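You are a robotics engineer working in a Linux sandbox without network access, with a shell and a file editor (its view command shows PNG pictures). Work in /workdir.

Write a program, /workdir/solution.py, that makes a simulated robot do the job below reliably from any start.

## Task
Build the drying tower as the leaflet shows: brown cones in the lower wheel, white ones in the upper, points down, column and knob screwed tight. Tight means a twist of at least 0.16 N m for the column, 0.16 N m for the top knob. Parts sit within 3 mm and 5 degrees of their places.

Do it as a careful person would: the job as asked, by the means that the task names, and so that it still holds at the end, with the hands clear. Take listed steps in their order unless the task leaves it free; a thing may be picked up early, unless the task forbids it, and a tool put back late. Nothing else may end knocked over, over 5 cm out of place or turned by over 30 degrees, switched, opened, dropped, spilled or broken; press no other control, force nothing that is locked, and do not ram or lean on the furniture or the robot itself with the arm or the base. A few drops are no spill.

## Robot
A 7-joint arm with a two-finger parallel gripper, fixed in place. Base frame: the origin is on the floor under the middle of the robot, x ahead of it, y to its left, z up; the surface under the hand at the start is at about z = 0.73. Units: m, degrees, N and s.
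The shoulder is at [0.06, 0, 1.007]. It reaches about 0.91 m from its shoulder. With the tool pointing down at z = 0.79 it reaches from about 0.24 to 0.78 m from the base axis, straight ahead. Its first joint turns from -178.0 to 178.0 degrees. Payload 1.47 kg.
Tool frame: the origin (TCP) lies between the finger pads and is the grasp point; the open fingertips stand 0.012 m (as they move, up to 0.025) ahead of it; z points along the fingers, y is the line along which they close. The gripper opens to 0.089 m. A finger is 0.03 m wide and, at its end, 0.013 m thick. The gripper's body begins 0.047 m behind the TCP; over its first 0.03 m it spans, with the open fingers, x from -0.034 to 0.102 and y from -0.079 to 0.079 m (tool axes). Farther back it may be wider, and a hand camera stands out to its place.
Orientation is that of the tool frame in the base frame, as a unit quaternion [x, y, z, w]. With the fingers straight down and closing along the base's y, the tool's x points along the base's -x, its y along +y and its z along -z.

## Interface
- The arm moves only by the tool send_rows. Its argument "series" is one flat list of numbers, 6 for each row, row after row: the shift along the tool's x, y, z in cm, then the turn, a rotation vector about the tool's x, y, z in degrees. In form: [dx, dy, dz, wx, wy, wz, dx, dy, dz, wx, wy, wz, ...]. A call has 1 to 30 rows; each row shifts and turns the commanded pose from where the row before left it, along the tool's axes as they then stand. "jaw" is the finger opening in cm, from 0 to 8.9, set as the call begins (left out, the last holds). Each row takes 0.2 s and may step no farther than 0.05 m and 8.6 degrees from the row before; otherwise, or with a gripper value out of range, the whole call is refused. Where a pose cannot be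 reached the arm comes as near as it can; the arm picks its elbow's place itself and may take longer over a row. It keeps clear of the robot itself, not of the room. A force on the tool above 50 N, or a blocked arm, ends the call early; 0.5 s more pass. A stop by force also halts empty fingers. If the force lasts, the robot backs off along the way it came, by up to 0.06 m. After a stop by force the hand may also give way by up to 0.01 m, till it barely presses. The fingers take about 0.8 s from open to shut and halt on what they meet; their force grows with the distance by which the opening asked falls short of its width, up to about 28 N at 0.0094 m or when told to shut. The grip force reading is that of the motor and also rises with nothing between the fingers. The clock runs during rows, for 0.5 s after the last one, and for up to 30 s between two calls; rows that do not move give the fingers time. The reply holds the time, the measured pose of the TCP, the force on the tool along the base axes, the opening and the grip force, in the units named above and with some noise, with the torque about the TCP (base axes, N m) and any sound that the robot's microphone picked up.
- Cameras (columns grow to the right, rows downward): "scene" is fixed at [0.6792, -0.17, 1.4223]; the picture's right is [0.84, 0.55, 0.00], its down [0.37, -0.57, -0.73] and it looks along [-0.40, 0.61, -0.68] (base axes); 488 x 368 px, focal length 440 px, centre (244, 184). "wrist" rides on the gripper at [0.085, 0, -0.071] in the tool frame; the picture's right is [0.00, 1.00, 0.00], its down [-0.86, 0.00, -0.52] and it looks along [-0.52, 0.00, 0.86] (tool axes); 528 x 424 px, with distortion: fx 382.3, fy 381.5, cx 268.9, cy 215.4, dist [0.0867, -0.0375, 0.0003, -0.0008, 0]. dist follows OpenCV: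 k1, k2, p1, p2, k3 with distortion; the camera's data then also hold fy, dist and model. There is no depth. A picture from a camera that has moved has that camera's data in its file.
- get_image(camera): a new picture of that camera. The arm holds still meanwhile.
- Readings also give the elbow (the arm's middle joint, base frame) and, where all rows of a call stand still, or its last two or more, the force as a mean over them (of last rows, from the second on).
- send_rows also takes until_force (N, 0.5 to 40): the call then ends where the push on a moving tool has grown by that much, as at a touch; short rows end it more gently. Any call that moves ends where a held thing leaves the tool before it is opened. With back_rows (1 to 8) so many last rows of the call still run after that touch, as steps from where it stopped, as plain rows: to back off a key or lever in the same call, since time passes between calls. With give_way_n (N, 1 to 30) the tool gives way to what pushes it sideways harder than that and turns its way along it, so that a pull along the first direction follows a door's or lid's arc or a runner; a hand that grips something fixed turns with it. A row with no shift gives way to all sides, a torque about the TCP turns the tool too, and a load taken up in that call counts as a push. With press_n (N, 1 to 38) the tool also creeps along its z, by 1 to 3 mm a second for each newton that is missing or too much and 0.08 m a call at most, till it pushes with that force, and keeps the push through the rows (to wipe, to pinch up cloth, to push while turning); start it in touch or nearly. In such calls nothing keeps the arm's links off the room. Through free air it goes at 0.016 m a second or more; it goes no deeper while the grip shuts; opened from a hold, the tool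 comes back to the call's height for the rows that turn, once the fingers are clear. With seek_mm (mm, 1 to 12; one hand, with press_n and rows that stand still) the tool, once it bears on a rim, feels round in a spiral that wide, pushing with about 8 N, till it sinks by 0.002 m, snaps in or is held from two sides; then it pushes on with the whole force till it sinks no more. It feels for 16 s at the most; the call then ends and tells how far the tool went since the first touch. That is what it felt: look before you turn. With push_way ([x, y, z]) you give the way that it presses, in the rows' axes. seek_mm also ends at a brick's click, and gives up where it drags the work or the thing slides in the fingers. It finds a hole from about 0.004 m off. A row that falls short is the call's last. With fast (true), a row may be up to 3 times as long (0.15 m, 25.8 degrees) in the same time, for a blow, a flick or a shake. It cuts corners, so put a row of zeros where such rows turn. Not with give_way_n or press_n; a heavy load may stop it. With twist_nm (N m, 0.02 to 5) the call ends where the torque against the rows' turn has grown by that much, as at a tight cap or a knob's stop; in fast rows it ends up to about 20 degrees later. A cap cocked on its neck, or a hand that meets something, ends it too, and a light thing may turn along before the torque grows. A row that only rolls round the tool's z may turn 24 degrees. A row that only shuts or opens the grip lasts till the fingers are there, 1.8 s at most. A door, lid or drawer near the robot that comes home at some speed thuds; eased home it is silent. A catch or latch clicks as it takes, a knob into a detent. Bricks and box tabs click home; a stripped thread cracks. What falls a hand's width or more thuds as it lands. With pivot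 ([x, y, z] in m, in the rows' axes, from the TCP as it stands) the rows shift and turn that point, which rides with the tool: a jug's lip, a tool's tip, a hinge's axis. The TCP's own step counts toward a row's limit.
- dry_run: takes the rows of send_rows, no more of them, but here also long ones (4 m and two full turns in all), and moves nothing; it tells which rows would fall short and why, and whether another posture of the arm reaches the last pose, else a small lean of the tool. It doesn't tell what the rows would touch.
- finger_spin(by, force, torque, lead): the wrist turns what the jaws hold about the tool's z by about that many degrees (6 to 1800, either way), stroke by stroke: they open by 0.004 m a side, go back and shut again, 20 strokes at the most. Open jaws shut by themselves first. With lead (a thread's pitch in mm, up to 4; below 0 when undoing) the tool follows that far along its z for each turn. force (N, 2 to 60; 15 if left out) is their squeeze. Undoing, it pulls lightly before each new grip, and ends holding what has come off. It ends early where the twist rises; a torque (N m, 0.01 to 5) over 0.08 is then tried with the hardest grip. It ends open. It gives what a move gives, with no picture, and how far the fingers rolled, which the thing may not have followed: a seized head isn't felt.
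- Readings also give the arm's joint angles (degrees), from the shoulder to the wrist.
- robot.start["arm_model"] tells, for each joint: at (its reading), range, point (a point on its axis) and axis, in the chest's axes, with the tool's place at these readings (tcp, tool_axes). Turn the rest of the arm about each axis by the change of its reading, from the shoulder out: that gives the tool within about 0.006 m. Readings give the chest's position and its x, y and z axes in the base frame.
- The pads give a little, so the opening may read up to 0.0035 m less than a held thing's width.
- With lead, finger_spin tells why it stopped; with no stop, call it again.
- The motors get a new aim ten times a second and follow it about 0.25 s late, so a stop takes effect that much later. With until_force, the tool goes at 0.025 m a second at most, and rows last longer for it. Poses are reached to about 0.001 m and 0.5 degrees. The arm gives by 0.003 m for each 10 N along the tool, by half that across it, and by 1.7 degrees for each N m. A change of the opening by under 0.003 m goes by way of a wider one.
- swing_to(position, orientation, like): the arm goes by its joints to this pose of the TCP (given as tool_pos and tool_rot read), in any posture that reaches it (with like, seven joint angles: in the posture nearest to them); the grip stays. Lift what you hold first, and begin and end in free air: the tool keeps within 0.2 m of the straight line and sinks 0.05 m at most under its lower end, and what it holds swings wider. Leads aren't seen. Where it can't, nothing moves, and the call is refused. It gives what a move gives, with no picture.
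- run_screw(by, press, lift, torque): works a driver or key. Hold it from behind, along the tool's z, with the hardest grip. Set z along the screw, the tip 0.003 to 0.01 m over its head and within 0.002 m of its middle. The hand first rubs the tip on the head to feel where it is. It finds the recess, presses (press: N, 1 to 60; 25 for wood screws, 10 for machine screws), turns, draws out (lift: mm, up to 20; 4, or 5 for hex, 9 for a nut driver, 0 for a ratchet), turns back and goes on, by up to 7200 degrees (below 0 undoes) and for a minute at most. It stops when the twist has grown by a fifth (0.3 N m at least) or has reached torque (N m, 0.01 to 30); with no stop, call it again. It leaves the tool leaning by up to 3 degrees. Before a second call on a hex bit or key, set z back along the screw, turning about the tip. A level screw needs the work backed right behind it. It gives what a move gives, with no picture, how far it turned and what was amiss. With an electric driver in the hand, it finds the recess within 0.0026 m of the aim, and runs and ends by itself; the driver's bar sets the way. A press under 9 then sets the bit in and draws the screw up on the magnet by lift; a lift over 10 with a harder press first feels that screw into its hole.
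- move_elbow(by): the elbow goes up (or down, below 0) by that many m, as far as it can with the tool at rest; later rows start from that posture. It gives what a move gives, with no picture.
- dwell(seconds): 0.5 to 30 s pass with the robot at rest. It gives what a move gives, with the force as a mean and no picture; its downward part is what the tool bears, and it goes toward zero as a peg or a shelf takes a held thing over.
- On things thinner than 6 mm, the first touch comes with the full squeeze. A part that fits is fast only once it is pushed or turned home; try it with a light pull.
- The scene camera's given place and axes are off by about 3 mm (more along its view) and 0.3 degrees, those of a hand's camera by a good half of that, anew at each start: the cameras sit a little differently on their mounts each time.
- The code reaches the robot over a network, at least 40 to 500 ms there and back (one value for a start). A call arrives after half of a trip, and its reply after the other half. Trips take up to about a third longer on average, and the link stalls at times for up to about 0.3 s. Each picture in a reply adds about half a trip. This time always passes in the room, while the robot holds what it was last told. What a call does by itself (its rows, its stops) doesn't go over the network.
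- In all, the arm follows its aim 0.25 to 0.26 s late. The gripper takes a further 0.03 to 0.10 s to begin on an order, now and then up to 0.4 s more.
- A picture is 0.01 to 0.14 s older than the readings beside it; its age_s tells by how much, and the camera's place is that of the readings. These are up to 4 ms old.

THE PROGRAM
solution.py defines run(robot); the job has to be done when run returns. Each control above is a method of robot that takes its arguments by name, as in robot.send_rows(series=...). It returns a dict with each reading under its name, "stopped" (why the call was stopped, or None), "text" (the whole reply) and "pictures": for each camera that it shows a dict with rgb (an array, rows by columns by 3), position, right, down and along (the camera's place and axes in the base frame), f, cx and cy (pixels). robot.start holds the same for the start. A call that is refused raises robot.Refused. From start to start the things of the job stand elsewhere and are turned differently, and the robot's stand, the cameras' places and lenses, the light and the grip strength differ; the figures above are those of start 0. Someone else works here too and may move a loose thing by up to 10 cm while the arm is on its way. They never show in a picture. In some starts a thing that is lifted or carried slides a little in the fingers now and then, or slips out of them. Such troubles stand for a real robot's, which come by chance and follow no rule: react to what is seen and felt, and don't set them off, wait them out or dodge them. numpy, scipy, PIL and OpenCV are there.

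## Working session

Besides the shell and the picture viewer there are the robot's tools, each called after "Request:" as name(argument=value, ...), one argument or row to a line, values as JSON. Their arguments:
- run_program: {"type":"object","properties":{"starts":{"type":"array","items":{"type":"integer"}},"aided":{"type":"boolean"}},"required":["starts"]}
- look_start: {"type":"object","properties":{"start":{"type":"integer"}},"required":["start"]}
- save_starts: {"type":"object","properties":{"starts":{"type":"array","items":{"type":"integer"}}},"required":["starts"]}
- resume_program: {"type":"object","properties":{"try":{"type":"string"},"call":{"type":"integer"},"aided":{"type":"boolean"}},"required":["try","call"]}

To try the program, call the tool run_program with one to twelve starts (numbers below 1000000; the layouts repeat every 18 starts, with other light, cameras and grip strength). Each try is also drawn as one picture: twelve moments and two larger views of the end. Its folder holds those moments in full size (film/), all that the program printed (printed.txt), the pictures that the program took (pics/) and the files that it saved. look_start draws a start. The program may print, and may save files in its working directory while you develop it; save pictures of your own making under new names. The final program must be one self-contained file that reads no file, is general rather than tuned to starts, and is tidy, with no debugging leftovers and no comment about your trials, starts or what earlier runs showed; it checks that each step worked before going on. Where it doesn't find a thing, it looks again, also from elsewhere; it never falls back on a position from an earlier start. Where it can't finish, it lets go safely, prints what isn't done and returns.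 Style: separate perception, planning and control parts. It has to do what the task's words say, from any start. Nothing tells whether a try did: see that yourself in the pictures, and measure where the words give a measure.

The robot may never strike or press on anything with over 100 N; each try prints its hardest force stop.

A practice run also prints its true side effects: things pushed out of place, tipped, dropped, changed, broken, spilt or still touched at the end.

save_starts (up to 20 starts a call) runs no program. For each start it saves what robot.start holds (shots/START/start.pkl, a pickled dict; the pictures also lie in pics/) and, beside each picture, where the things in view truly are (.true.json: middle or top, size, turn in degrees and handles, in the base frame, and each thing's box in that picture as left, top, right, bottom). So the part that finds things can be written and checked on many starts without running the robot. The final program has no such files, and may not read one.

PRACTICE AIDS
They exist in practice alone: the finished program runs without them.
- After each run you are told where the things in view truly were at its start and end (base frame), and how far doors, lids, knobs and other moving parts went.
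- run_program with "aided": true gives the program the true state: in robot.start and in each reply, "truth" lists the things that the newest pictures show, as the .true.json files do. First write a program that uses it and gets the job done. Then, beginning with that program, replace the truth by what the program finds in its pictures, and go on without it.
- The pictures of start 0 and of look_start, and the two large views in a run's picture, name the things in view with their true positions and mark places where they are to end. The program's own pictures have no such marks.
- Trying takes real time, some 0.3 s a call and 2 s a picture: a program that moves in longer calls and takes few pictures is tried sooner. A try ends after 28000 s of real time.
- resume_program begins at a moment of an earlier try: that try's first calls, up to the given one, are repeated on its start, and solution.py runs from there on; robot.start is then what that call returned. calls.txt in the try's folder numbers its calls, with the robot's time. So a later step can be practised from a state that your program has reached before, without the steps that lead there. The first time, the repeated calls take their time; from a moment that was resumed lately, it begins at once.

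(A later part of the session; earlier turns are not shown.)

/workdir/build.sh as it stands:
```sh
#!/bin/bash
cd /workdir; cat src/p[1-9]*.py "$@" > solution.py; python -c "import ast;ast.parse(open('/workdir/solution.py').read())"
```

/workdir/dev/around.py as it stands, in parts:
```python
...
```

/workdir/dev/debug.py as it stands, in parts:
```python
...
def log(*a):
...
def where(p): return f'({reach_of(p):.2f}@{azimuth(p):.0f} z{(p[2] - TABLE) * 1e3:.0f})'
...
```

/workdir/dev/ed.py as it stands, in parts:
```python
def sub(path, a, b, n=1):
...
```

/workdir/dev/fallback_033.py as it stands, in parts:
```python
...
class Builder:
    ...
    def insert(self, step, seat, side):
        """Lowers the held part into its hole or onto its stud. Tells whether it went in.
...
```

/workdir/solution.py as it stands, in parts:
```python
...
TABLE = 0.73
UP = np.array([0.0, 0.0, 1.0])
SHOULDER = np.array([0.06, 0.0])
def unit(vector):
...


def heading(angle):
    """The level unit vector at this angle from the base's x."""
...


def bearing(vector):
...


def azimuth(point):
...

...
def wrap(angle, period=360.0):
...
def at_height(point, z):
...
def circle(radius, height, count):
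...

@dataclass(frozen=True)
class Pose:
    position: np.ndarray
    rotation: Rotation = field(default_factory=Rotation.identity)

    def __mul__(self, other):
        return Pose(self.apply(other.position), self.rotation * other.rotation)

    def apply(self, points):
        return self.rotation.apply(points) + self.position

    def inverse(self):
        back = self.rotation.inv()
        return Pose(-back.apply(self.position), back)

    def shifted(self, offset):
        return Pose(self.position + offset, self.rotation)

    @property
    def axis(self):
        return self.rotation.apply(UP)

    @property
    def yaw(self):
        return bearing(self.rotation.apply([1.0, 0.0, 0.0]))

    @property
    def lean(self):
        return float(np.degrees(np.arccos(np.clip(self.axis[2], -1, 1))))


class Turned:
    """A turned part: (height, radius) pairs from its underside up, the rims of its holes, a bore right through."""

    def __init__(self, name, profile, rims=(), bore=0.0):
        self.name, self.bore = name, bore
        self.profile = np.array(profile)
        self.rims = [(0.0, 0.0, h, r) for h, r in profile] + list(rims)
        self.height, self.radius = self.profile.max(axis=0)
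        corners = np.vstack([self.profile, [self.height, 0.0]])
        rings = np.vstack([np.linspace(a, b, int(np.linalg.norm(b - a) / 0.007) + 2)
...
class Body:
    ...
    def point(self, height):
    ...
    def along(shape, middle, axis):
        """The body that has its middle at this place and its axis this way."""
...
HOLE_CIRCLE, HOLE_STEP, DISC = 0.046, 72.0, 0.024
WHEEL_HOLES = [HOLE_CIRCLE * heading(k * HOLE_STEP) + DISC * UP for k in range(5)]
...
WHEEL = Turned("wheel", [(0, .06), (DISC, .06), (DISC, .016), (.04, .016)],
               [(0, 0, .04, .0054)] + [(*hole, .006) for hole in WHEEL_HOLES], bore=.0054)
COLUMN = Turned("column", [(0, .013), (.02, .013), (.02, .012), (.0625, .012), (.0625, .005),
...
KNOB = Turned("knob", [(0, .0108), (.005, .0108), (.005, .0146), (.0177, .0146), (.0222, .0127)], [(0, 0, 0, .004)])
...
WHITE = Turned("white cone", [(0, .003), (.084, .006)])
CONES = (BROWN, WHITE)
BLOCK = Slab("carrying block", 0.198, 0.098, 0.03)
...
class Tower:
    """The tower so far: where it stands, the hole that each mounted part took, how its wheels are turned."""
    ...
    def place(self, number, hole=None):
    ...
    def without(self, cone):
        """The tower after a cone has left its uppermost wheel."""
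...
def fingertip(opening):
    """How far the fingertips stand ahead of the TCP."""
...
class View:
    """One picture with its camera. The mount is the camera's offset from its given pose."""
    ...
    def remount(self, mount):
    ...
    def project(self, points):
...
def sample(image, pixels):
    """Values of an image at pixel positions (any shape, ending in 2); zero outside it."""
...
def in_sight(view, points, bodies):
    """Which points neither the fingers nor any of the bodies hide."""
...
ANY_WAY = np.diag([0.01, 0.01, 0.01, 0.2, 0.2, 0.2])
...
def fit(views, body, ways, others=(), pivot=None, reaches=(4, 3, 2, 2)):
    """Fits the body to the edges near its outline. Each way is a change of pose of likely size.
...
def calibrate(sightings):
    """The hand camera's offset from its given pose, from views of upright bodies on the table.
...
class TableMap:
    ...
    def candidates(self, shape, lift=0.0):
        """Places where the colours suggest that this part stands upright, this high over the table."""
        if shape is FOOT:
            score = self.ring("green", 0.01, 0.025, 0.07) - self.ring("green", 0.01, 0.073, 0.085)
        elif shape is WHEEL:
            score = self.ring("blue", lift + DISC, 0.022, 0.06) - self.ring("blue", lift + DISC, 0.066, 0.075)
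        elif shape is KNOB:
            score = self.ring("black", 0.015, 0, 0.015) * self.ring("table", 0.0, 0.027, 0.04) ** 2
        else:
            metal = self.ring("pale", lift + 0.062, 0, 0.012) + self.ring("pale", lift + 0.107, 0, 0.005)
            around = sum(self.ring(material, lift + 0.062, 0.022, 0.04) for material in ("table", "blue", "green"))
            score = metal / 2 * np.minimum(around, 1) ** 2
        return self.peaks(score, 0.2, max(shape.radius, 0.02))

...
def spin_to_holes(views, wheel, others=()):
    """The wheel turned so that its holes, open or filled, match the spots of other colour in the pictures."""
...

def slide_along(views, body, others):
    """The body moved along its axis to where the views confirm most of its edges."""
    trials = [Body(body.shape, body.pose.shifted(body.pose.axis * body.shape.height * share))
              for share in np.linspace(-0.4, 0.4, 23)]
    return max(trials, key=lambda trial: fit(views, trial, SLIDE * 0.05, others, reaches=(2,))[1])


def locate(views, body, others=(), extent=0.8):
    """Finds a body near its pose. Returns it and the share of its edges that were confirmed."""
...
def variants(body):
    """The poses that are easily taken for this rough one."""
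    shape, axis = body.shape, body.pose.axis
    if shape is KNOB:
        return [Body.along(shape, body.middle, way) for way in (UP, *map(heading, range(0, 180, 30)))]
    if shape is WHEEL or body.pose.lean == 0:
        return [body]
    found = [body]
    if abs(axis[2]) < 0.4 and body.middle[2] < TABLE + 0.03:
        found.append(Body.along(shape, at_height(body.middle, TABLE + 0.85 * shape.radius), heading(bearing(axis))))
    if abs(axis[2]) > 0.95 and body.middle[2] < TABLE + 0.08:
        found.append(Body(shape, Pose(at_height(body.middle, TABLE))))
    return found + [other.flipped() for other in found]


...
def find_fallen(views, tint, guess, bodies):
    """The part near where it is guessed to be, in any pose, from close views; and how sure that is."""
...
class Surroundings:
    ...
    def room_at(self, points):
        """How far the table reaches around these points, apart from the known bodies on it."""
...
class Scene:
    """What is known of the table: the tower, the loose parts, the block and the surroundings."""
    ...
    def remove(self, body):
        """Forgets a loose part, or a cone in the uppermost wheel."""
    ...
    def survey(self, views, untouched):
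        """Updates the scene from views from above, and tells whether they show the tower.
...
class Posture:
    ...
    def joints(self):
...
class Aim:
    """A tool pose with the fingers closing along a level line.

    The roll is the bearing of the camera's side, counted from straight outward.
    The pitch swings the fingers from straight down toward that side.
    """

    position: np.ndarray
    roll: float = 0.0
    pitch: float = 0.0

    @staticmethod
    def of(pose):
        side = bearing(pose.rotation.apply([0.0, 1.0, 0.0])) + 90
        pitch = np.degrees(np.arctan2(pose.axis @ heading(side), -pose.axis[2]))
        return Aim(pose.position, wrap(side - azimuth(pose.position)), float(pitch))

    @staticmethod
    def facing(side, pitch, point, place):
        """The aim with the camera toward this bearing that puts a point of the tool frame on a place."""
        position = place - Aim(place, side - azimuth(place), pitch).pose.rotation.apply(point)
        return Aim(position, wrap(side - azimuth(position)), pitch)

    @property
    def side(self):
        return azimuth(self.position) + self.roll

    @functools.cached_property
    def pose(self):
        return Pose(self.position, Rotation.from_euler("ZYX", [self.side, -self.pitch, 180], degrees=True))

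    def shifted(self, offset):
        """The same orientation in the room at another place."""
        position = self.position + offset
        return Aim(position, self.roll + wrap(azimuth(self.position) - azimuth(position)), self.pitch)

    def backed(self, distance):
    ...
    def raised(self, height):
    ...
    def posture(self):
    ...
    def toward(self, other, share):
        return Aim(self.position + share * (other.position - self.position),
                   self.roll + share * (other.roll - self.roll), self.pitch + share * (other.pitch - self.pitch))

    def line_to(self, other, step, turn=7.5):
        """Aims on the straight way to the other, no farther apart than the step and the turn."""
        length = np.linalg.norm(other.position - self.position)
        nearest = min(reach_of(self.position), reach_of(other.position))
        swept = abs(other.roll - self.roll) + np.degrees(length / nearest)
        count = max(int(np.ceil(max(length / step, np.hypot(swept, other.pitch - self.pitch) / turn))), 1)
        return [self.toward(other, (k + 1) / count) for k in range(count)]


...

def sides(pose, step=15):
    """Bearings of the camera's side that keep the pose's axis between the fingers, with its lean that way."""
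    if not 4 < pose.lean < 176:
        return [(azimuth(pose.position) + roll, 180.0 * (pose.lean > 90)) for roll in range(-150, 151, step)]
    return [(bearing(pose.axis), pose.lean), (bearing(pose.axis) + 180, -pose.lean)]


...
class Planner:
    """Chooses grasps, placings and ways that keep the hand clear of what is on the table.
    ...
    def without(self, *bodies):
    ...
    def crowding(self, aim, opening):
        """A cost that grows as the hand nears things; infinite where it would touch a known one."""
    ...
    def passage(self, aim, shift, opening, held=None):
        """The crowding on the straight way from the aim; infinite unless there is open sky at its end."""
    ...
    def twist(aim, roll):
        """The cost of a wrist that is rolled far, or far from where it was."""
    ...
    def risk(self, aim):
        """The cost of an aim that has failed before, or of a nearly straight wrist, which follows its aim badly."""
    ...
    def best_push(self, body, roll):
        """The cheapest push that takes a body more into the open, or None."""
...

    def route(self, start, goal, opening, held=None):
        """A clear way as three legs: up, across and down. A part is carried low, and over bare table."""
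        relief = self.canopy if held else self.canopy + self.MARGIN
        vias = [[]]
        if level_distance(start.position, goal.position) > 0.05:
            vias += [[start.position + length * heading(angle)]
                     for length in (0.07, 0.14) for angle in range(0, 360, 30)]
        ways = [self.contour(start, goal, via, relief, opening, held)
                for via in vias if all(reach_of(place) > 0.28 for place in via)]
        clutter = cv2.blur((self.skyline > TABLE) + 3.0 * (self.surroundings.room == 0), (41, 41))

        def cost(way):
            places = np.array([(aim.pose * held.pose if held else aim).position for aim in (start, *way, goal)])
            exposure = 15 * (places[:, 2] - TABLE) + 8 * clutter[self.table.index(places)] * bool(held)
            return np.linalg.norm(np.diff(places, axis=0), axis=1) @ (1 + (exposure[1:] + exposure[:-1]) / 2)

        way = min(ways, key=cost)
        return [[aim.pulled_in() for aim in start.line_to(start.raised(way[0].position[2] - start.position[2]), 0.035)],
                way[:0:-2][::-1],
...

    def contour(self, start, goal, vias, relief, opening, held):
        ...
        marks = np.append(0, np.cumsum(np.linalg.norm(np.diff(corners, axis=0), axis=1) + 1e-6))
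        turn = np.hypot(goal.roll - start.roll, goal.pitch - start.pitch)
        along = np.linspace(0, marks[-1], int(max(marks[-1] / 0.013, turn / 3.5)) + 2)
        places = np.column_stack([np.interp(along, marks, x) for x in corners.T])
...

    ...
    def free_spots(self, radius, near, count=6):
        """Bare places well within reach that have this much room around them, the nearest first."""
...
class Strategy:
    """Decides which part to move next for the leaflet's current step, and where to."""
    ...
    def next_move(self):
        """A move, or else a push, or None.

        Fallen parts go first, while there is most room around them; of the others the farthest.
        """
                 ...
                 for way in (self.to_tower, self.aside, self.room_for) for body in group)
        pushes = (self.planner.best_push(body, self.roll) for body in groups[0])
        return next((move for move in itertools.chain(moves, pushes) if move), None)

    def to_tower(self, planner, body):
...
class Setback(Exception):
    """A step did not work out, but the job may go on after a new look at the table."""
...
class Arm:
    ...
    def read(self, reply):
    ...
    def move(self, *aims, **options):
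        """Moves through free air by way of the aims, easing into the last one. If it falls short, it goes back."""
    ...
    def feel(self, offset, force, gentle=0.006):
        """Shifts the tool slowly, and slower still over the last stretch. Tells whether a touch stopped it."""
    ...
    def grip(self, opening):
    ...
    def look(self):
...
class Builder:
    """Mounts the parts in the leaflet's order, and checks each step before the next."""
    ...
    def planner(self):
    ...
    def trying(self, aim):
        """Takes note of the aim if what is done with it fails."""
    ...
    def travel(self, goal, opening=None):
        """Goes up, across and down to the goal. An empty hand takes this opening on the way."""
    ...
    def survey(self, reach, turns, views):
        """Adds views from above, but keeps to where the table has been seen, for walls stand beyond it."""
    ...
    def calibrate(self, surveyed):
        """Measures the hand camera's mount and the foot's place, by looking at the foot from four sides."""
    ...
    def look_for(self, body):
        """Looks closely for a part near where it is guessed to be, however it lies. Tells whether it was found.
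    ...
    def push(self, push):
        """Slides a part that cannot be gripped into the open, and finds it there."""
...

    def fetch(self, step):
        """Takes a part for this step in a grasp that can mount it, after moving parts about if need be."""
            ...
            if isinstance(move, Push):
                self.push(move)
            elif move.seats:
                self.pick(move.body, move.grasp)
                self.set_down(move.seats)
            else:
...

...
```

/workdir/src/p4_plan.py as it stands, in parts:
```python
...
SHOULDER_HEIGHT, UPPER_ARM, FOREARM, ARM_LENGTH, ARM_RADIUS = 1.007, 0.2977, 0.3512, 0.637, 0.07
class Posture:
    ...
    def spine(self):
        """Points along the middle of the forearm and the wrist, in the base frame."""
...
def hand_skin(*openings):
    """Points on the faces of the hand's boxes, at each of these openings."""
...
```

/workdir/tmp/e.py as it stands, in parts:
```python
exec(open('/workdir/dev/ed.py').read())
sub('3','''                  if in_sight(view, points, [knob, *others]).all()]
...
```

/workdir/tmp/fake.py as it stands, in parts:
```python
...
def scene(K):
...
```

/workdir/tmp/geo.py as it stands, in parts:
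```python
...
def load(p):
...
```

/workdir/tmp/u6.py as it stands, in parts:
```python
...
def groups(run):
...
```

View /workdir/runs/039_start213/film.png

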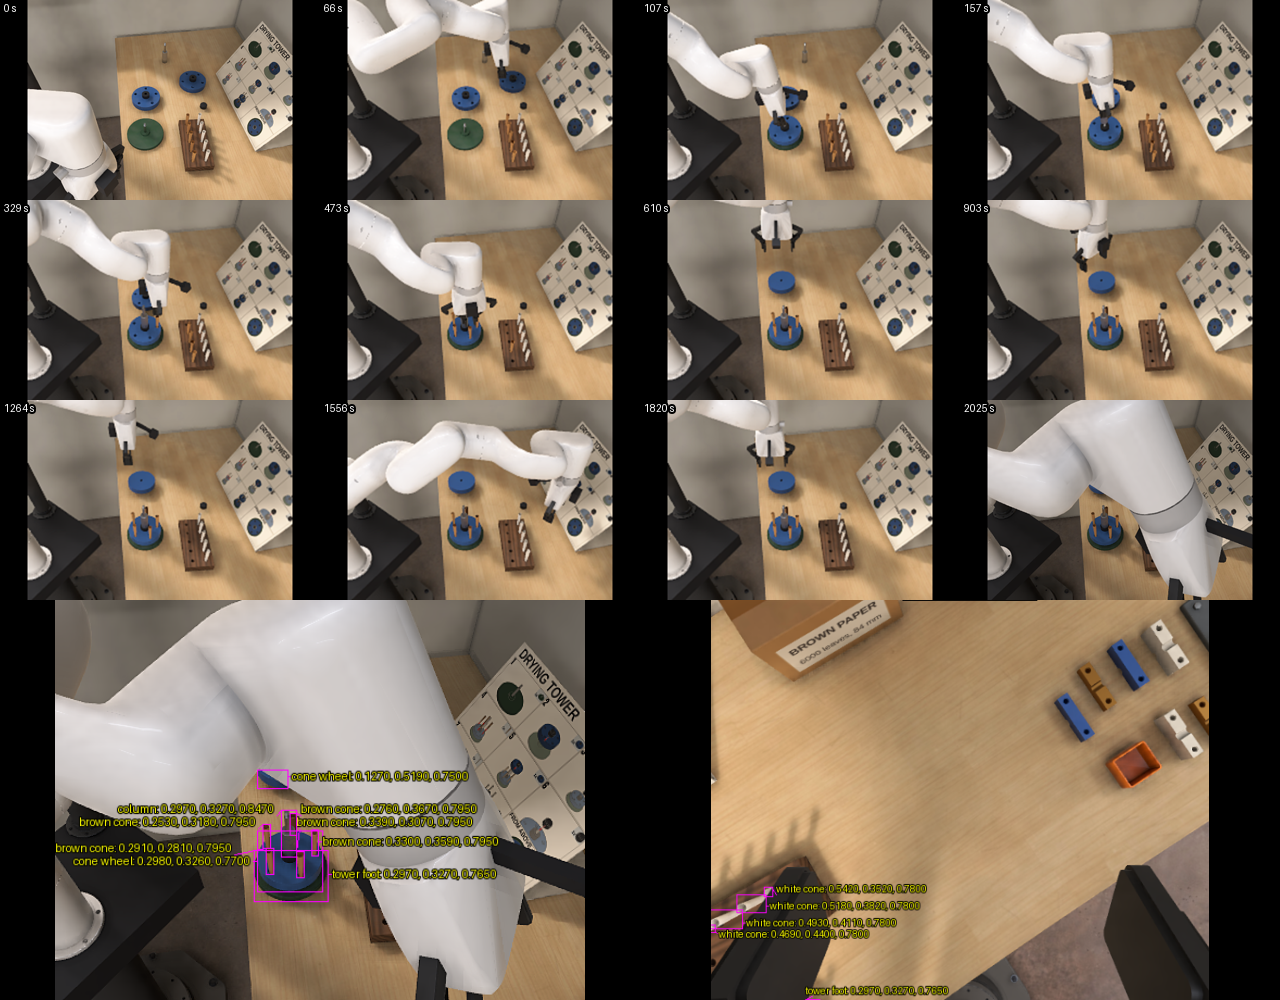

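```bash
cd /workdir && python dev/around.py 039 213:213 213:232 && sed -n 190,214p runs/039_start213/calls.txt | tr '\n' ';'; cat dev/debug.py | head -120
```

```text
213 [('201', '515.0', 'swing_'), ('202', '519.4', 'send_r'), ('203', '519.5', 'get_im'), ('204', '521.5', 'send_r'), ('205', '525.8', 'send_r'), ('206', '526.0', 'get_im'), ('207', '527.6', 'send_r'), ('208', '529.1', 'send_r'), ('209', '531.8', 'send_r'), ('210', '535.1', 'send_r'), ('211', '537.4', 'send_r'), ('212', '539.1', 'send_r'), ('213', '540.6', 'swing_')]
213 [('220', '582.2', 'send_r'), ('221', '583.7', 'send_r'), ('222', '583.9', 'get_im'), ('223', '586.1', 'send_r'), ('224', '590.0', 'send_r'), ('225', '591.7', 'send_r'), ('226', '591.9', 'get_im'), ('227', '593.8', 'send_r'), ('228', '597.7', 'send_r'), ('229', '598.7', 'move_e'), ('230', '599.7', 'swing_'), ('231', '601.2', 'send_r'), ('232', '601.4', 'get_im')]
190 492.2 s send_rows;191 493.7 s send_rows;192 497.3 s send_rows;193 500.6 s send_rows;194 500.8 s get_image;195 503.2 s send_rows;196 506.4 s send_rows;197 507.7 s send_rows;198 509.4 s send_rows;199 509.6 s get_image;200 514.1 s send_rows;201 515.0 s swing_to;202 519.4 s send_rows;203 519.5 s get_image;204 521.5 s send_rows;205 525.8 s send_rows;206 526.0 s get_image;207 527.6 s send_rows;208 529.1 s send_rows;209 531.8 s send_rows;210 535.1 s send_rows;211 537.4 s send_rows;212 539.1 s send_rows;213 540.6 s swing_to;214 540.9 s get_image;

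# ---- development harness ----
import pickle, time, traceback, sys
np.set_printoptions(precision=1, suppress=True, linewidth=200)
LOGF = open('dev.log', 'w')
def log(*a):
    print(*a, file=LOGF); LOGF.flush()
def pk(p): return None if p is None else (p.position.tolist(), p.rotation.as_quat().tolist())
def bk(b): return None if b is None else (b.shape.name, pk(b.pose))
class Spy:
    def __init__(s, robot):
        s.r = robot; s.start = robot.start; s.Refused = robot.Refused; s.truth = robot.start.get('truth'); s.n = 0; s.t = 0; s.last = robot.start
    def __getattr__(s, name):
        def f(**k):
            s.n += 1
            r = getattr(s.r, name)(**k)
            if r.get('truth'): s.truth = r['truth']
            if 'time_s' in r: s.t = r['time_s']; s.last = r
            if name not in ('get_image', 'dry_run', 'move_elbow') and ((r.get('stopped') and 'changed by as much' not in r['stopped']) or 'heard' in r['text'] or 'out of reach' in r['text'] or name == 'finger_spin' or 'press_n' in k):
                extra = [l for l in r['text'].split('\n')[11:] if not l.startswith(('joints allow', 'chest'))]
                log(f'    #{s.n} {name} p={r["tool_pos"]} F={r["force"]} o={r["opening"]} J={np.round(r["joint angles"]).astype(int).tolist()}', str(extra)[:(150 if 'seek_mm' not in k else 190)])
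            return r
        return f
NAMES = {'foot': 'tower foot', 'wheel': 'cone wheel', 'knob': 'top knob'}
def truth_err(body):
    if body is None: return ''
    T = [t for t in (SPY.truth or []) if t['name'] == NAMES.get(body.shape.name, body.shape.name)]
    if not T: return ''
    c = body.point(body.shape.height / 2); t = min(T, key=lambda t: np.linalg.norm(np.array(t['centre']) - c))
    s = f"err {(c - t['centre']) * 1e3} lean {body.pose.lean:.1f}/{t['tilt']}"
    if body.shape is WHEEL: s += f" yaw {wrap(body.pose.yaw - t['yaw'], 72):.1f}"
    return s
def wrap_fn(name, after):
    f = globals()[name]
    def g(*a, **k):
        r = f(*a, **k); after(r, *a); return r
    globals()[name] = g
def where(p): return f'({reach_of(p):.2f}@{azimuth(p):.0f} z{(p[2] - TABLE) * 1e3:.0f})'
def brief(x):
    if isinstance(x, Grasp): x = x.aim
    if isinstance(x, Aim): return f'r={reach_of(x.position):.3f} roll={x.roll:.0f} pitch={x.pitch:.0f}'
    if isinstance(x, Body): return f'{x.shape.name}{where(x.middle)} lean {x.pose.lean:.0f}'
    if isinstance(x, Step): return x.shape.name
    if isinstance(x, Turned): return x.name
    if isinstance(x, np.ndarray): return where(x)
    if isinstance(x, (tuple, list)) and x and isinstance(x[0], Seat): return f'{len(x)} seats lean {x[0].pose.lean:.0f}'
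    return ''
LOOKS = []
def run(robot):
    global SPY
    SPY = Spy(robot); B = Builder(SPY); quiet = [0]
    look = Arm.look
    def look2(s):
        v = look(s)
        T = B.scene.tower
        LOOKS.append(dict(n=SPY.n, tag=[f.name for f in traceback.extract_stack()[:-1] if f.name in Builder.__dict__][-3:], tool=pk(s.tool), opening=s.opening, mount=s.mount.tolist(), truth=SPY.truth,
                          held=bk(B.held), loose=[bk(b) for b in B.scene.loose], tower=T and (T.position.tolist(), T.holes, T.yaws), tint=B.scene.tint))
        pickle.dump(LOOKS, open('looks.pkl', 'wb'))
        return v
    Arm.look = look2
    def traced(name):
        f = getattr(Builder, name)
        def g(s, *a, **k):
            log(f'#{SPY.n} t={SPY.t} cpu={time.process_time():.0f} {name} {" ".join(map(brief, a))} J={np.round(s.arm.joints).astype(int).tolist()}')
            return f(s, *a, **k)
        setattr(Builder, name, g)
    for n in ('survey', 'calibrate', 'take', 'mount', 'set_down', 'lay_down', 'push', 'screw', 'look_for', 'final_check', 'recover', 'withdraw'): traced(n)
    sv = Scene.survey
    def sv2(s, views, untouched):
        quiet[0] += 1; r = sv(s, views, untouched); quiet[0] -= 1
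        log('  surveyed', r, len(views), ' '.join(f'{b.shape.name[:5]}{where(b.position)}' + (f'lean{b.pose.lean:.0f}' if b.pose.lean > 1 else '') for b in s.loose + s.bodies[:1] if b.shape not in CONES or b.pose.lean > 1), 'missing', [m.name for m in s.missing]); return r
    Scene.survey = sv2
    wrap_fn('locate', lambda r, views, body, *a: quiet[0] or log(f'  locate {body.shape.name} share {r[1]:.2f} moved {(r[0].position - body.position) * 1e3} {wrap(r[0].pose.yaw - body.pose.yaw, 72):.1f}', truth_err(r[0])))
    wrap_fn('held_pose', lambda r, view, held, *a: log(f'  held {held.shape.name} at {r.position * 1e3} ' + ('same' if np.allclose(r.position, held.position) else f'MOVED {(r.position - held.position) * 1e3} turn {(r.pose.rotation * held.pose.rotation.inv()).as_rotvec(degrees=True)}') + f' o={SPY.last["opening"]}', truth_err(Body(held.shape, view.tool * r.pose))))
    wrap_fn('seated_pose', lambda r, views, body, *a: log(f'  seated {body.shape.name} share {r[1]:.2f} dz {(r[0].position - body.position)[2] * 1e3:.1f} lean {r[0].pose.lean:.1f}', truth_err(body)))
    wrap_fn('follow_tower', lambda r, views, t, *a: quiet[0] or log(f'  tower share {r[1]:.2f} moved {(r[0].position - t.position) * 1e3} {np.subtract(r[0].yaws, t.yaws)}', truth_err(r[0].disc)))
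    wrap_fn('find_fallen', lambda r, *a: log(f'  fallen {brief(r[0])} share {r[1]:.2f}', truth_err(r[0])))
    wrap_fn('hints', lambda r, *a: log(f'  hints cpu={time.process_time():.0f}', ' '.join(map(brief, r))))
    wrap_fn('in_place', lambda r, *a: r or log('  NOT IN PLACE'))
    low = Builder.lower
    def low2(s, *a, **k):
        r = low(s, *a, **k); log(f'  lowered high={r * 1e3:.1f} {brief(s.arm.aim)} off {(s.arm.tool.position - s.arm.commanded.position) * 1e3}'); return r
    Builder.lower = low2
    init = Setback.__init__
    def init2(s, *a): log(f'#{SPY.n} !!! SETBACK', *a); init(s, *a)
    Setback.__init__ = init2
    if 'sabotage' in globals(): sabotage(B)
    try:
        r = B.build(); B.withdraw(); print('RESULT', r or 'built')
    except Exception:
        log(traceback.format_exc()); print('CRASH', traceback.format_exc()[-300:])
    log(f'END #{SPY.n} t={SPY.t} done={B.scene.tower and B.scene.tower.done} cpu={time.process_time():.0f}')
```

View /workdir/tmp/m.png

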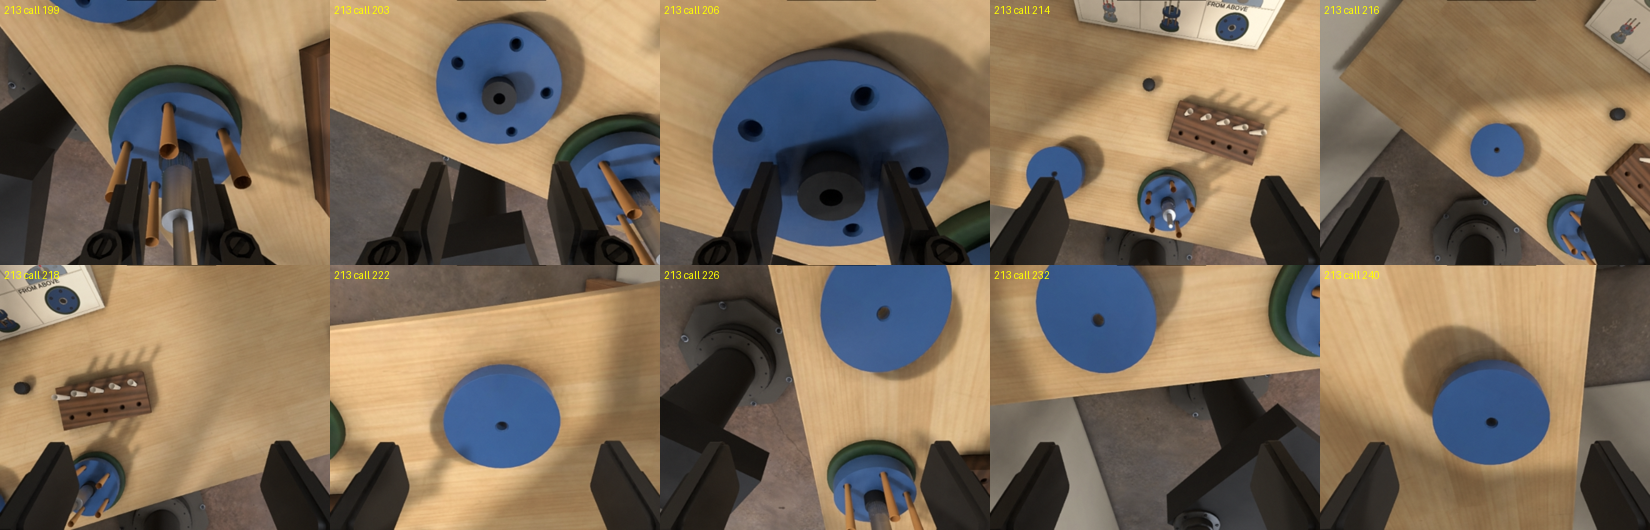

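```bash
cd /workdir && cp solution.py dev/fallback_039.py && cp -r src dev/src_039 && cat dev/ed.py && cat runs/039_start213/pics/005_wrist.json && cat > tmp/e1.py <<'E'
exec(open('/workdir/dev/ed.py').read())
# shapes
sub('1','''               [(0, 0, .04, .0054)] + [(*hole, .006) for hole in WHEEL_HOLES], bore=.0054)''',
'''               [(0, 0, 0, .0054), (0, 0, .04, .0054)] + [(*hole, .006) for hole in WHEEL_HOLES], bore=.0054)''')
# aims with a bank
sub('4','''    """A tool pose with the fingers closing along a level line.

    The roll is the bearing of the camera's side, counted from straight outward.
    The pitch swings the fingers from straight down toward that side.
    """

    position: np.ndarray
    roll: float = 0.0
    pitch: float = 0.0

    @staticmethod
    def of(pose):
        side = bearing(pose.rotation.apply([0.0, 1.0, 0.0])) + 90
        pitch = np.degrees(np.arctan2(pose.axis @ heading(side), -pose.axis[2]))
        return Aim(pose.position, wrap(side - azimuth(pose.position)), float(pitch))

    @staticmethod
    def facing(side, pitch, point, place):
        """The aim with the camera toward this bearing that puts a point of the tool frame on a place."""
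        position = place - Aim(place, side - azimuth(place), pitch).pose.rotation.apply(point)
        return Aim(position, wrap(side - azimuth(position)), pitch)
''','''    """A tool pose by its angles.

    The roll is the bearing of the camera's side, counted from straight outward.
    The pitch swings the fingers from straight down toward that side, the bank to the left of it.
    Without a bank, they close along a level line.
    """

    DOWN = Rotation.from_euler("x", 180, degrees=True)

    position: np.ndarray
    roll: float = 0.0
    pitch: float = 0.0
    bank: float = 0.0

    @staticmethod
    def of(pose):
        side, bank, nod = map(float, (pose.rotation * Aim.DOWN).as_euler("ZXY", degrees=True))
        return Aim(pose.position, wrap(side - azimuth(pose.position)), -nod, bank * (abs(bank) > 5))

    @staticmethod
    def facing(side, pitch, point, place, bank=0.0):
        """The aim with the camera toward this bearing that puts a point of the tool frame on a place."""
        position = place - Aim(place, side - azimuth(place), pitch, bank).pose.rotation.apply(point)
        return Aim(position, wrap(side - azimuth(position)), pitch, bank)
''')
sub('4','''        return Pose(self.position, Rotation.from_euler("ZYX", [self.side, -self.pitch, 180], degrees=True))
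''','''        turn = Rotation.from_euler("ZXY", [self.side, self.bank, -self.pitch], degrees=True)
        return Pose(self.position, turn * self.DOWN)

    @property
    def angles(self):
        return np.array([self.roll, self.pitch, self.bank])
''')
sub('4','''        return Aim(position, self.roll + wrap(azimuth(self.position) - azimuth(position)), self.pitch)
''','''        return replace(self, position=position, roll=self.roll + wrap(azimuth(self.position) - azimuth(position)))
''')
sub('4','''                   self.roll + share * (other.roll - self.roll), self.pitch + share * (other.pitch - self.pitch))
''','''                   *map(float, self.angles + share * (other.angles - self.angles)))
''')
sub('4','''        swept = abs(other.roll - self.roll) + np.degrees(length / nearest)
        count = max(int(np.ceil(max(length / step, np.hypot(swept, other.pitch - self.pitch) / turn))), 1)
''','''        swept = np.abs(other.angles - self.angles) + [np.degrees(length / nearest), 0.0, 0.0]
        count = max(int(np.ceil(max(length / step, np.linalg.norm(swept) / turn))), 1)
''')
sub('4','''        turn = np.hypot(goal.roll - start.roll, goal.pitch - start.pitch)
''','''        turn = np.linalg.norm(goal.angles - start.angles)
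''')
E
python tmp/e1.py && ./build.sh && python - <<'E'
import sys; sys.path.insert(0,'/workdir'); sys.path.insert(0,'/workdir/dev')
import numpy as np, solution as S, fallback_039 as F
r=np.random.default_rng(0); e=0
for _ in range(300):
    p=r.uniform(.2,.5,3); ro,pi=r.uniform(-170,170),r.uniform(-85,85)
    a,b=S.Aim(p,ro,pi),F.Aim(p,ro,pi)
    e=max(e,(a.pose.rotation*b.pose.rotation.inv()).magnitude(),abs(S.Aim.of(a.pose).angles-a.angles).max())
    c=S.Aim(p,ro,pi,45.); e=max(e,abs(S.Aim.of(c.pose).angles-c.angles).max())
print(e)
a=S.Aim(np.array([.5,0,.8]),0,0,45.); print(a.pose.rotation.as_matrix().round(2))
E
```

```text
def sub(path, a, b, n=1):
    path='/workdir/src/'+{'1':'p1_kit','2':'p2_see','3':'p3_map','4':'p4_plan','5':'p5_arm','6':'p6_job'}[path]+'.py' if len(path)==1 else path
    s=open(path).read(); assert s.count(a)>=1,(path,a); open(path,'w').write(s.replace(a,b,n))
{"position": [0.3644, 0.4649, 1.3051], "right": [0.8369, -0.5474, 0.0017], "down": [-0.5474, -0.8369, 0.0011], "along": [0.0008, -0.0019, -1.0], "f": 382.3, "cx": 268.9, "cy": 215.4, "fy": 381.5, "dist": [0.0867, -0.0375, 0.0003, -0.0008, 0], "model": "radial", "age_s": 0.016}8.526512829121202e-14
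[[ 1.    0.    0.  ]
 [ 0.   -0.71  0.71]
 [ 0.   -0.71 -0.71]]
```

```bash
cd /workdir && cat > tmp/e2.py <<'E'
exec(open('/workdir/dev/ed.py').read())
# perception
sub('3','''def slide_along(views, body, others):''','''def hub_missing(views, wheel, others):
    """Whether the views show the disc's blue where this pose has the top of the wheel's grey hub."""
    blueness = []
    for ring in (circle(0.011, WHEEL.height + 0.0005, 12), circle(0.035, DISC + 0.0005, 12)):
        points = wheel.pose.apply(ring)
        colours = np.log(np.vstack([sample(view.image, view.project(points))[in_sight(view, points, [wheel, *others])]
                                    for view in views]) + 4)
        blueness.append(np.median(colours[:, 2] - colours[:, 0]) if len(colours) > 5 else 0.0)
    return blueness[0] > max(blueness[1] - 0.3, 0.3)


def turned_over(wheel):
    """The wheel with its disc in the same place, and its hub on the other side."""
    return Body.along(WHEEL, wheel.point(DISC - WHEEL.height / 2), -wheel.pose.axis)


def slide_along(views, body, others):''')
sub('3','''    if shape is WHEEL or body.pose.lean == 0:
        return [body]
''','''    if shape is WHEEL or body.pose.lean == 0:
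        return [turned_over(body) if body.pose.lean > 90 else body]
''')
sub('3','''    if shape is WHEEL:
        body = spin_to_holes(views, body, others)
    elif shape is not KNOB:''','''    if shape is WHEEL and hub_missing(views, body, others):
        body, _ = fit(views, turned_over(body), ANY_WAY * 0.5, others, body.middle, reaches)
    elif shape is WHEEL:
        body = spin_to_holes(views, body, others)
    elif shape is not KNOB:''')
# planning
sub('4','''def sides(pose, step=15):''','''@dataclass(frozen=True)
class Scoop:
    """A banked hand with its lower fingertip under the rim of a wheel that stands on its hub at this place."""

    BANK, OPENING, STANDOFF, BITE = 45.0, 0.06, 0.08, 0.011

    place: np.ndarray
    side: float
    bank: float

    @property
    def forward(self):
        return heading(self.side + np.copysign(90, self.bank))

    @functools.cached_property
    def aim(self):
        rim = at_height(self.place - (WHEEL.radius + 0.003) * self.forward, TABLE + WHEEL.height - DISC)
        pad = [0.0, np.copysign(self.OPENING / 2, self.bank), fingertip(self.OPENING) - self.BITE]
        return Aim.facing(self.side, 0.0, pad, rim, self.bank)

    @property
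    def lift(self):
        """The shift that tips the wheel up until it lies along the finger."""
        return 0.034 * self.forward + 0.057 * UP

    @property
    def held(self):
        """The wheel in the tool frame once its rim is gripped."""
        hub = np.array([0.0, np.sign(self.bank), 0.0])
        disc = (fingertip(DISC) - self.BITE + WHEEL.radius) * UP
        return Body.along(WHEEL, disc + (WHEEL.height - DISC) / 2 * hub, hub)


@dataclass(frozen=True)
class Flip:
    """An overturned wheel is scooped up, turned like a page, and let down by a scoop that banks the other way."""

    body: Body
    up: Scoop
    down: Scoop


def sides(pose, step=15):''')
sub('4','''    def route(self, start, goal, opening, held=None):''','''    def best_scoop(self, places, bank, roll):
        """The cheapest scoop with this bank at any of the places, with its cost. The wheel slides a little ahead."""
        best = (np.inf, None)
        for scoop in (Scoop(place, side, bank) for place in places for side in range(0, 360, 20)):
            aim, ahead = scoop.aim, scoop.place + 0.02 * scoop.forward
            cost = self.twist(aim, roll) + self.risk(aim) + max(35 - aim.posture.joints[5], 0) / 8
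            free = cdist(self.solid[:, :2], [ahead[:2]]).min() > WHEEL.radius and self.surroundings.room_at(ahead) > 0.05
            if cost < best[0] and free and aim.reachable and aim.shifted(1.5 * scoop.lift).reachable:
                cost += self.crowding(aim, Scoop.OPENING) + sum(
                    self.passage(aim, shift, Scoop.OPENING) for shift in (scoop.lift, -Scoop.STANDOFF * aim.pose.axis))
                best = min(best, (cost, scoop), key=lambda option: option[0])
        return best

    def best_flip(self, body, roll):
        """The cheapest flip of a wheel that stands on its hub, or None."""
        rest, best = self.without(body), (np.inf, None)
        on_hub = body.shape is WHEEL and body.pose.lean > 172 and body.position[2] < TABLE + WHEEL.height + 0.004
        for bank in (Scoop.BANK, -Scoop.BANK) if on_hub else ():
            cost, up = rest.best_scoop([at_height(body.position, TABLE)], bank, roll)
            extra, down = rest.best_scoop(rest.free_spots(0.09, body.middle), -bank, up.aim.roll if up else roll)
            best = min(best, (cost + extra, Flip(body, up, down)), key=lambda option: option[0])
        return best[1]

    def route(self, start, goal, opening, held=None):''')
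sub('4','''        """A move, or else a push, or None.
''','''        """A move, or else a flip or a push, or None.
''')
sub('4','''        pushes = (self.planner.best_push(body, self.roll) for body in groups[0])
        return next((move for move in itertools.chain(moves, pushes) if move), None)
''','''        others = (way(body, self.roll) for way in (self.planner.best_flip, self.planner.best_push) for body in groups[0])
        return next((move for move in itertools.chain(moves, others) if move), None)
''')
# job
sub('6','''    def fetch(self, step):''','''    def scoop_up(self, body, scoop):
        """Gets a finger under the rim of an overturned wheel, tips the wheel up and grips it there."""
        with self.trying(scoop.aim):
            self.travel(scoop.aim.backed(Scoop.STANDOFF), Scoop.OPENING)
            start, self.lost_at = self.arm.aim, body.middle
            self.scene.remove(body)
            if self.arm.feel(Scoop.STANDOFF * scoop.aim.pose.axis, 4) or self.arm.feel(0.006 * scoop.forward, 5):
                self.arm.move(start)
                raise Setback("the fingers met something on their way under the wheel")
            self.arm.feel(scoop.lift - 0.006 * scoop.forward, 7, gentle=0.0)
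            self.arm.grip(0.0)
            if abs(self.arm.opening - DISC) > 0.005:
                self.ease_down(scoop)
                raise Setback("the fingers did not close on the wheel's rim")
            self.held = scoop.held

    def ease_down(self, scoop):
        """Opens the fingers, lowers a wheel's rim on the lower one and draws that out."""
        self.held, self.lost_at = None, scoop.place
        self.arm.grip(Scoop.OPENING)
        self.arm.feel(scoop.aim.position - self.arm.commanded.position, 5, gentle=0.0)
        self.arm.move(self.arm.aim.backed(0.02), self.arm.aim.backed(Scoop.STANDOFF))

    def flip(self, flip):
        """Turns an overturned wheel back onto its underside, and finds it there."""
        self.scoop_up(flip.body, flip.up)
        with self.trying(flip.down.aim):
            self.travel(flip.down.aim.shifted(flip.down.lift).raised(0.03))
            self.arm.feel(-0.04 * UP, 2.5)
            self.ease_down(flip.down)
        if not self.look_for(Body(WHEEL, Pose(flip.down.place))):
            raise Setback("the wheel has rolled away")

    def fetch(self, step):''')
sub('6','''                self.push(move)
''','''                self.push(move)
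            elif isinstance(move, Flip):
                self.flip(move)
''')
E
python tmp/e2.py && ./build.sh && awk 'length>120 {print FILENAME": "FNR}' src/*.py; cat > tmp/f0.py <<'E'
import sys,glob,json,pickle; sys.path.insert(0,'/workdir')
from solution import *
from PIL import Image
np.set_printoptions(precision=4,suppress=True)
def views_of(d):
    C=[l.split() for l in open(d+'/calls.txt') if l.split() and l.split()[0].isdigit()]
    return dict(zip([int(x[0]) for x in C if x[3]=='get_image'],sorted(glob.glob(d+'/pics/*_wrist.png'))[1:]))
def view(p,mount=np.zeros(6),opening=0.089):
    j=json.load(open(p[:-4]+'.json')); j['rgb']=np.array(Image.open(p).convert('RGB'))
    cam=np.column_stack([j['right'],j['down'],j['along']]); rel=np.column_stack([[0,1,0],unit(np.array([-.857,0,-.515])),unit(np.array([-.515,0,.857]))])
    R=Rotation.from_matrix(cam@rel.T); tool=Pose(np.array(j['position'])-R.apply([.085,0,-.071]),R)
    return View(j,mount,tool,opening)
E
cat > tmp/f1.py <<'E'
from f0 import *
P=views_of('/workdir/runs/039_start213'); K=sorted(P); print(K[:12],[k for k in K if 210<k<270])
sv=[view(P[k]) for k in K[:4]]; sc=Scene(); print(sc.survey(sv,True),[b.shape.name for b in sc.loose if b.shape not in CONES])
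iv=[view(P[k]) for k in K[4:8]]
mount=calibrate([(sc.tower.disc,iv+sv),*[(b,sv) for b in sc.loose if b.shape is WHEEL]]); print(mount.tolist())
for v in iv+sv: v.remount(mount)
foot,share=locate(iv,sc.tower.disc); print(foot.position.tolist(),share)
tower=Tower(foot.position,(None,None,0,1,2,3,4),(-26.,0.))
g=Body(WHEEL,Pose(np.array([.127,.519,TABLE+.015])))
late=[k for k in K if k>219]
for i in range(0,12,4):
    V=[view(P[k],mount) for k in late[i:i+4]]
    b,s=find_fallen(V,sc.tint,g,tower.bodies); print(late[i:i+4],b.middle,b.pose.lean,s)
E
cd tmp && python f1.py
```

```text
src/p4_plan.py: 456
src/p4_plan.py: 596
[4, 6, 8, 11, 13, 15, 17, 22, 25, 31, 37, 41] [214, 216, 218, 222, 226, 232, 240, 248, 256, 264]
True ['carrying block', 'wheel', 'wheel', 'knob', 'column']
[-0.0003899965395547451, -2.6212826046859093e-06, 0.0006705443395476446, 0.003223742072154083, 0.0007559703457357064, 0.003205607909713081]
[0.2974229667028817, 0.32615409300872794, 0.73] 0.7530542612075806
[222, 226, 232, 240] [0.1268 0.5184 0.75  ] 179.99999829245272 0.8526754379272461
[248, 256, 264, 272] [0.1267 0.5185 0.75  ] 180.0 0.878503143787384
[276, 280, 284, 288] [0.1264 0.5183 0.75  ] 179.9999879863399 0.8778558373451233
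```

```bash
cd /workdir && cat > tmp/e3.py <<'E'
exec(open('/workdir/dev/ed.py').read())
sub('4','''            free = cdist(self.solid[:, :2], [ahead[:2]]).min() > WHEEL.radius and self.surroundings.room_at(ahead) > 0.05
            if cost < best[0] and free and aim.reachable and aim.shifted(1.5 * scoop.lift).reachable:
''','''            room = min(cdist(self.solid[:, :2], [ahead[:2]]).min(), self.surroundings.room_at(ahead) + 0.01)
            if cost < best[0] and room > WHEEL.radius and aim.reachable and aim.shifted(1.5 * scoop.lift).reachable:
''')
sub('4','''        others = (way(body, self.roll) for way in (self.planner.best_flip, self.planner.best_push) for body in groups[0])
''','''        others = (way(body, self.roll)
                  for way in (self.planner.best_flip, self.planner.best_push) for body in groups[0])
''')
E
python tmp/e3.py && ./build.sh && cat > tmp/f2.py <<'E'
from f0 import *
P=views_of('/workdir/runs/039_start213'); K=sorted(P)
sv=[view(P[k]) for k in K[:3]]; sc=Scene(); sc.survey(sv,True)
iv=[view(P[k]) for k in K[3:7]]
mount=calibrate([(sc.tower.disc,iv+sv),*[(b,sv) for b in sc.loose if b.shape is WHEEL]])
for v in iv+sv: v.remount(mount)
foot,share=locate(iv,sc.tower.disc); sc.survey(sv,True)
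keep=[(b.shape.name,b.position.tolist(),b.pose.rotation.as_quat().tolist()) for b in sc.loose if b.shape in (BLOCK,KNOB,WHITE)]
open('/workdir/dev/state213.py','w').write(f'''
STATE = dict(mount={mount.tolist()}, foot={foot.position.tolist()}, keep={keep})
_init = Builder.__init__
def _init2(s, robot):
    robot.start = dict(robot.start, pictures=dict(scene=robot.get_image(camera='scene')['pictures']['scene'])); _init(s, robot)
Builder.__init__ = _init2
def restore(B):
    B.arm.mount = np.array(STATE['mount']); B.scene.tower = Tower(np.array(STATE['foot']), (None, None, 0, 1, 2, 3, 4), (-26., 0.))
    shapes = dict((s.name, s) for s in (BLOCK, KNOB, WHITE))
    B.scene.loose = [Body(shapes[n], Pose(np.array(p), Rotation.from_quat(q))) for n, p, q in STATE['keep']]
    B.lost_at = np.array([.27, .35, .9])
''')
import time
sc.tower=Tower(foot.position,(None,None,0,1,2,3,4),(-26.,0.)); sc.loose=[b for b in sc.loose if b.shape in (BLOCK,KNOB,WHITE)]
w=Body.along(WHEEL,np.array([.1268,.5184,.75]),-UP); sc.loose.append(w)
sc.survey([view(P[k],mount) for k in (214,216,218)],False); print([b.shape.name for b in sc.loose])
t=time.time(); m=Strategy(sc,Planner(sc.bodies,sc.surroundings),0.).next_move(); print(type(m),time.time()-t)
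for s in (m.up,m.down): print(s.place,s.aim.angles,np.round(s.aim.posture.joints))
pickle.dump(0,open('/dev/null','wb'))
E
cd tmp && python f2.py; cd .. && cat > dev/flips.py <<'E'

TRIPS, STOP = [], 8
def sabotage(B):
    restore(B)
    for name in ('scoop_up', 'ease_down'):
        def traced(f=getattr(Builder, name), name=name):
            def g(s, *a):
                log(f'#{SPY.n} {name} {where(a[-1].place)} {a[-1].aim.angles} J={np.round(s.arm.joints)} o={s.arm.opening}')
                if name == 'ease_down': s.arm.look(); log('   truth', [(t['centre'], t['tilt']) for t in SPY.truth if t['name'] == 'cone wheel'])
                f(s, *a); s.arm.look()
                log(f'   done J={np.round(s.arm.joints)} o={s.arm.opening}', [(t['centre'], t['tilt']) for t in SPY.truth if t['name'] == 'cone wheel'])
            setattr(Builder, name, g)
        traced()
    best = Planner.best_flip
    def best2(s, body, roll):
        f = best(s, body, roll)
        log('  best_flip', bool(f))
        if f and TRIPS:
            reach, turn = TRIPS.pop(0)
            _, down = s.without(body).best_scoop([at_height(SHOULDER, TABLE) + reach * heading(turn)], f.up.bank, f.up.aim.roll)
            log('  trip', reach, turn, bool(down))
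            if down: return Flip(body, f.up, down)
        return f
    Planner.best_flip = best2
    fetch = Builder.fetch
    def fetch2(s, step):
        if s.scene.tower.done >= STOP: raise KeyError('enough')
        fetch(s, step)
    Builder.fetch = fetch2
E
./build.sh dev/debug.py dev/state213.py dev/flips.py; tail -3 solution.py
```

```text
['carrying block', 'white cone', 'white cone', 'white cone', 'white cone', 'white cone', 'knob', 'wheel']
<class 'NoneType'> 2.371854782104492
        if s.scene.tower.done >= STOP: raise KeyError('enough')
        fetch(s, step)
    Builder.fetch = fetch2Traceback (most recent call last):
  File "/workdir/tmp/f2.py", line 26, in <module>
    for s in (m.up,m.down): print(s.place,s.aim.angles,np.round(s.aim.posture.joints))
              ^^^^
AttributeError: 'NoneType' object has no attribute 'up'
```

Request:
resume_program(
  try="039_start213",
  call=212,
  aided=true,
)

```text
start 213: the program ran to its end; ended at 873 s after 141 calls; force stops 0; side effects: none; picture: runs/040_start213/film.png
truly, at the start (base frame, m): tower foot middle [0.297, 0.327, 0.765], turned -42.0 degrees; cone wheel middle [0.191, 0.466, 0.75], turned -89.0 degrees; cone wheel middle [0.3, 0.669, 0.75], turned 13.0 degrees; brown cone middle [0.41, 0.44, 0.78], turned -50.0 degrees; brown cone middle [0.434, 0.411, 0.78], turned -50.0 degrees; brown cone middle [0.459, 0.382, 0.78], turned -50.0 degrees; brown cone middle [0.483, 0.352, 0.78], turned -50.0 degrees; brown cone middle [0.508, 0.323, 0.78], turned -50.0 degrees; white cone middle [0.444, 0.469, 0.78], turned -50.0 degrees; white cone middle [0.469, 0.44, 0.78], turned -50.0 degrees; white cone middle [0.493, 0.411, 0.78], turned -50.0 degrees; white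 cone middle [0.518, 0.382, 0.78], turned -50.0 degrees; white cone middle [0.542, 0.352, 0.78], turned -50.0 degrees; column middle [0.11, 0.72, 0.786], turned -61.0 degrees; top knob middle [0.411, 0.574, 0.741], turned -59.0 degrees
truly, at the end (base frame, m): tower foot middle [0.297, 0.327, 0.765], turned -42.0 degrees; cone wheel middle [0.194, 0.502, 0.75], turned 153.0 degrees; cone wheel middle [0.297, 0.327, 0.77], turned -26.0 degrees; brown cone middle [0.329, 0.36, 0.795], turned -57.0 degrees; brown cone middle [0.29, 0.281, 0.795], turned -40.0 degrees; brown cone middle [0.339, 0.306, 0.795], turned -46.0 degrees; brown cone middle [0.275, 0.368, 0.795], turned -22.0 degrees; brown cone middle [0.252, 0.318, 0.795], turned -62.0 degrees; white cone middle [0.444, 0.469, 0.78], turned -50.0 degrees; white cone middle [0.468, 0.44, 0.78], turned -50.0 degrees; white cone middle [0.493, 0.411, 0.78], turned -50.0 degrees; white cone middle [0.518, 0.382, 0.78], turned -50.0 degrees; white cone middle [0.542, 0.352, 0.78], turned -50.0 degrees; column middle [0.297, 0.327, 0.847], turned -74.0 degrees; top knob middle [0.411, 0.574, 0.741], turned -59.0 degrees; carrying block middle [0.476, 0.396, 0.745], turned -50.0 degrees
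RESULT the wheel cannot be gripped where it is
```

```bash
cd /workdir && ./build.sh && sed -i '/^t=time.time(); m=Strategy/,$d' tmp/f2.py && cat > tmp/f3.py <<'E'
from f2 import *
w=sc.loose[-1]; print(w.position,w.pose.lean)
pl=Planner(sc.bodies,sc.surroundings).without(w)
for bank in (45,-45):
  for side in range(0,360,40):
    s=Scoop(at_height(w.position,TABLE),side,bank); a=s.aim; ahead=s.place+.02*s.forward
    print(bank,side,round(a.roll),np.round(a.posture.joints).astype(int),int(a.reachable),int(a.shifted(1.5*s.lift).reachable),round(float(pl.surroundings.room_at(ahead)),3),
      'low',round(a.pose.apply(hand_skin(.06))[:,2].min()-TABLE,4),round(a.posture.spine[:,2].min()-ARM_RADIUS-TABLE,3),np.round([pl.crowding(a,.06),pl.passage(a,s.lift,.06),pl.passage(a,-.08*a.pose.axis,.06)],1))
print(pl.free_spots(.09,w.middle))
E
cd tmp && python f3.py
```

```text
['carrying block', 'white cone', 'white cone', 'white cone', 'white cone', 'white cone', 'knob', 'wheel']
[0.1262 0.5182 0.77  ] 180.0
45 0 -82 [ 82  16   0 138 162  19 -79] 0 0 0.006 low 0.0026 0.149 [3.6 inf inf]
45 40 -39 [ 67  21   0 132  87  39 -51] 1 1 0.006 low 0.0026 0.149 [inf 3.8 inf]
45 80 3 [ 61  38   0 103  47  66 -49] 1 1 0.003 low 0.0026 0.149 [3.6 3.9 2.6]
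45 120 41 [ 67  63   0  57  26  98 -58] 1 1 0.004 low 0.0026 0.149 [ 4.9 10.9  4.4]
45 160 78 [ 79  80   0  23   7 121 -80] 0 0 0.006 low 0.0026 0.149 [15.4  inf  inf]
45 200 115 [  92   81    0   23  -15  119 -111] 0 1 0.006 low 0.0026 0.149 [6.7 inf inf]
45 240 153 [ 101   52    0   76  -32   86 -126] 1 1 0.003 low 0.0026 0.149 [ 4.6 11.3  4.1]
45 280 -168 [ 104   31    0  116  -59   56 -132] 0 0 0.006 low 0.0026 0.149 [4.7 inf inf]
45 320 -126 [  93   18    0  137 -110   31 -124] 0 0 0.006 low 0.0026 0.149 [4.2 inf inf]
-45 0 -83 [ 85  80   0  23  -4 122  84] 0 0 0.006 low 0.0026 0.149 [15.4  inf  inf]
-45 40 -46 [ 97  68   0  48 -23 104  60] 1 1 0.007 low 0.0026 0.149 [4.6 9.7 inf]
-45 80 -8 [104  41   0  98 -44  70  50] 1 1 0.006 low 0.0026 0.149 [4.4 9.1 3.9]
-45 120 33 [100  23   0 129 -80  42  50] 1 1 0.004 low 0.0026 0.149 [3.9 3.6 2.4]
-45 160 76 [  85   16    0  138 -149   21   72] 0 0 0.006 low 0.0026 0.149 [3.6 inf inf]
-45 200 120 [ 75  17   0 138 119  28 121] 0 0 0.006 low 0.0026 0.149 [3.7 inf inf]
-45 240 162 [ 62  28   0 120  64  52 132] 0 1 0.004 low 0.0026 0.149 [3.5 inf inf]
-45 280 -158 [ 63  49   0  82  35  81 128] 1 0 0.004 low 0.0026 0.149 [4.7 9.6 4.2]
-45 320 -120 [ 72  81   0  23  18 118 115] 0 1 0.007 low 0.0026 0.149 [4.9 inf inf]
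[array([0.2923, 0.5964, 0.73  ]), array([0.2949, 0.4973, 0.73  ]), array([-0.0149,  0.6356,  0.73  ]), array([0.6155, 0.1669, 0.73  ]), array([0.6586, 0.2264, 0.73  ]), array([0.558 , 0.1496, 0.73  ])]
```

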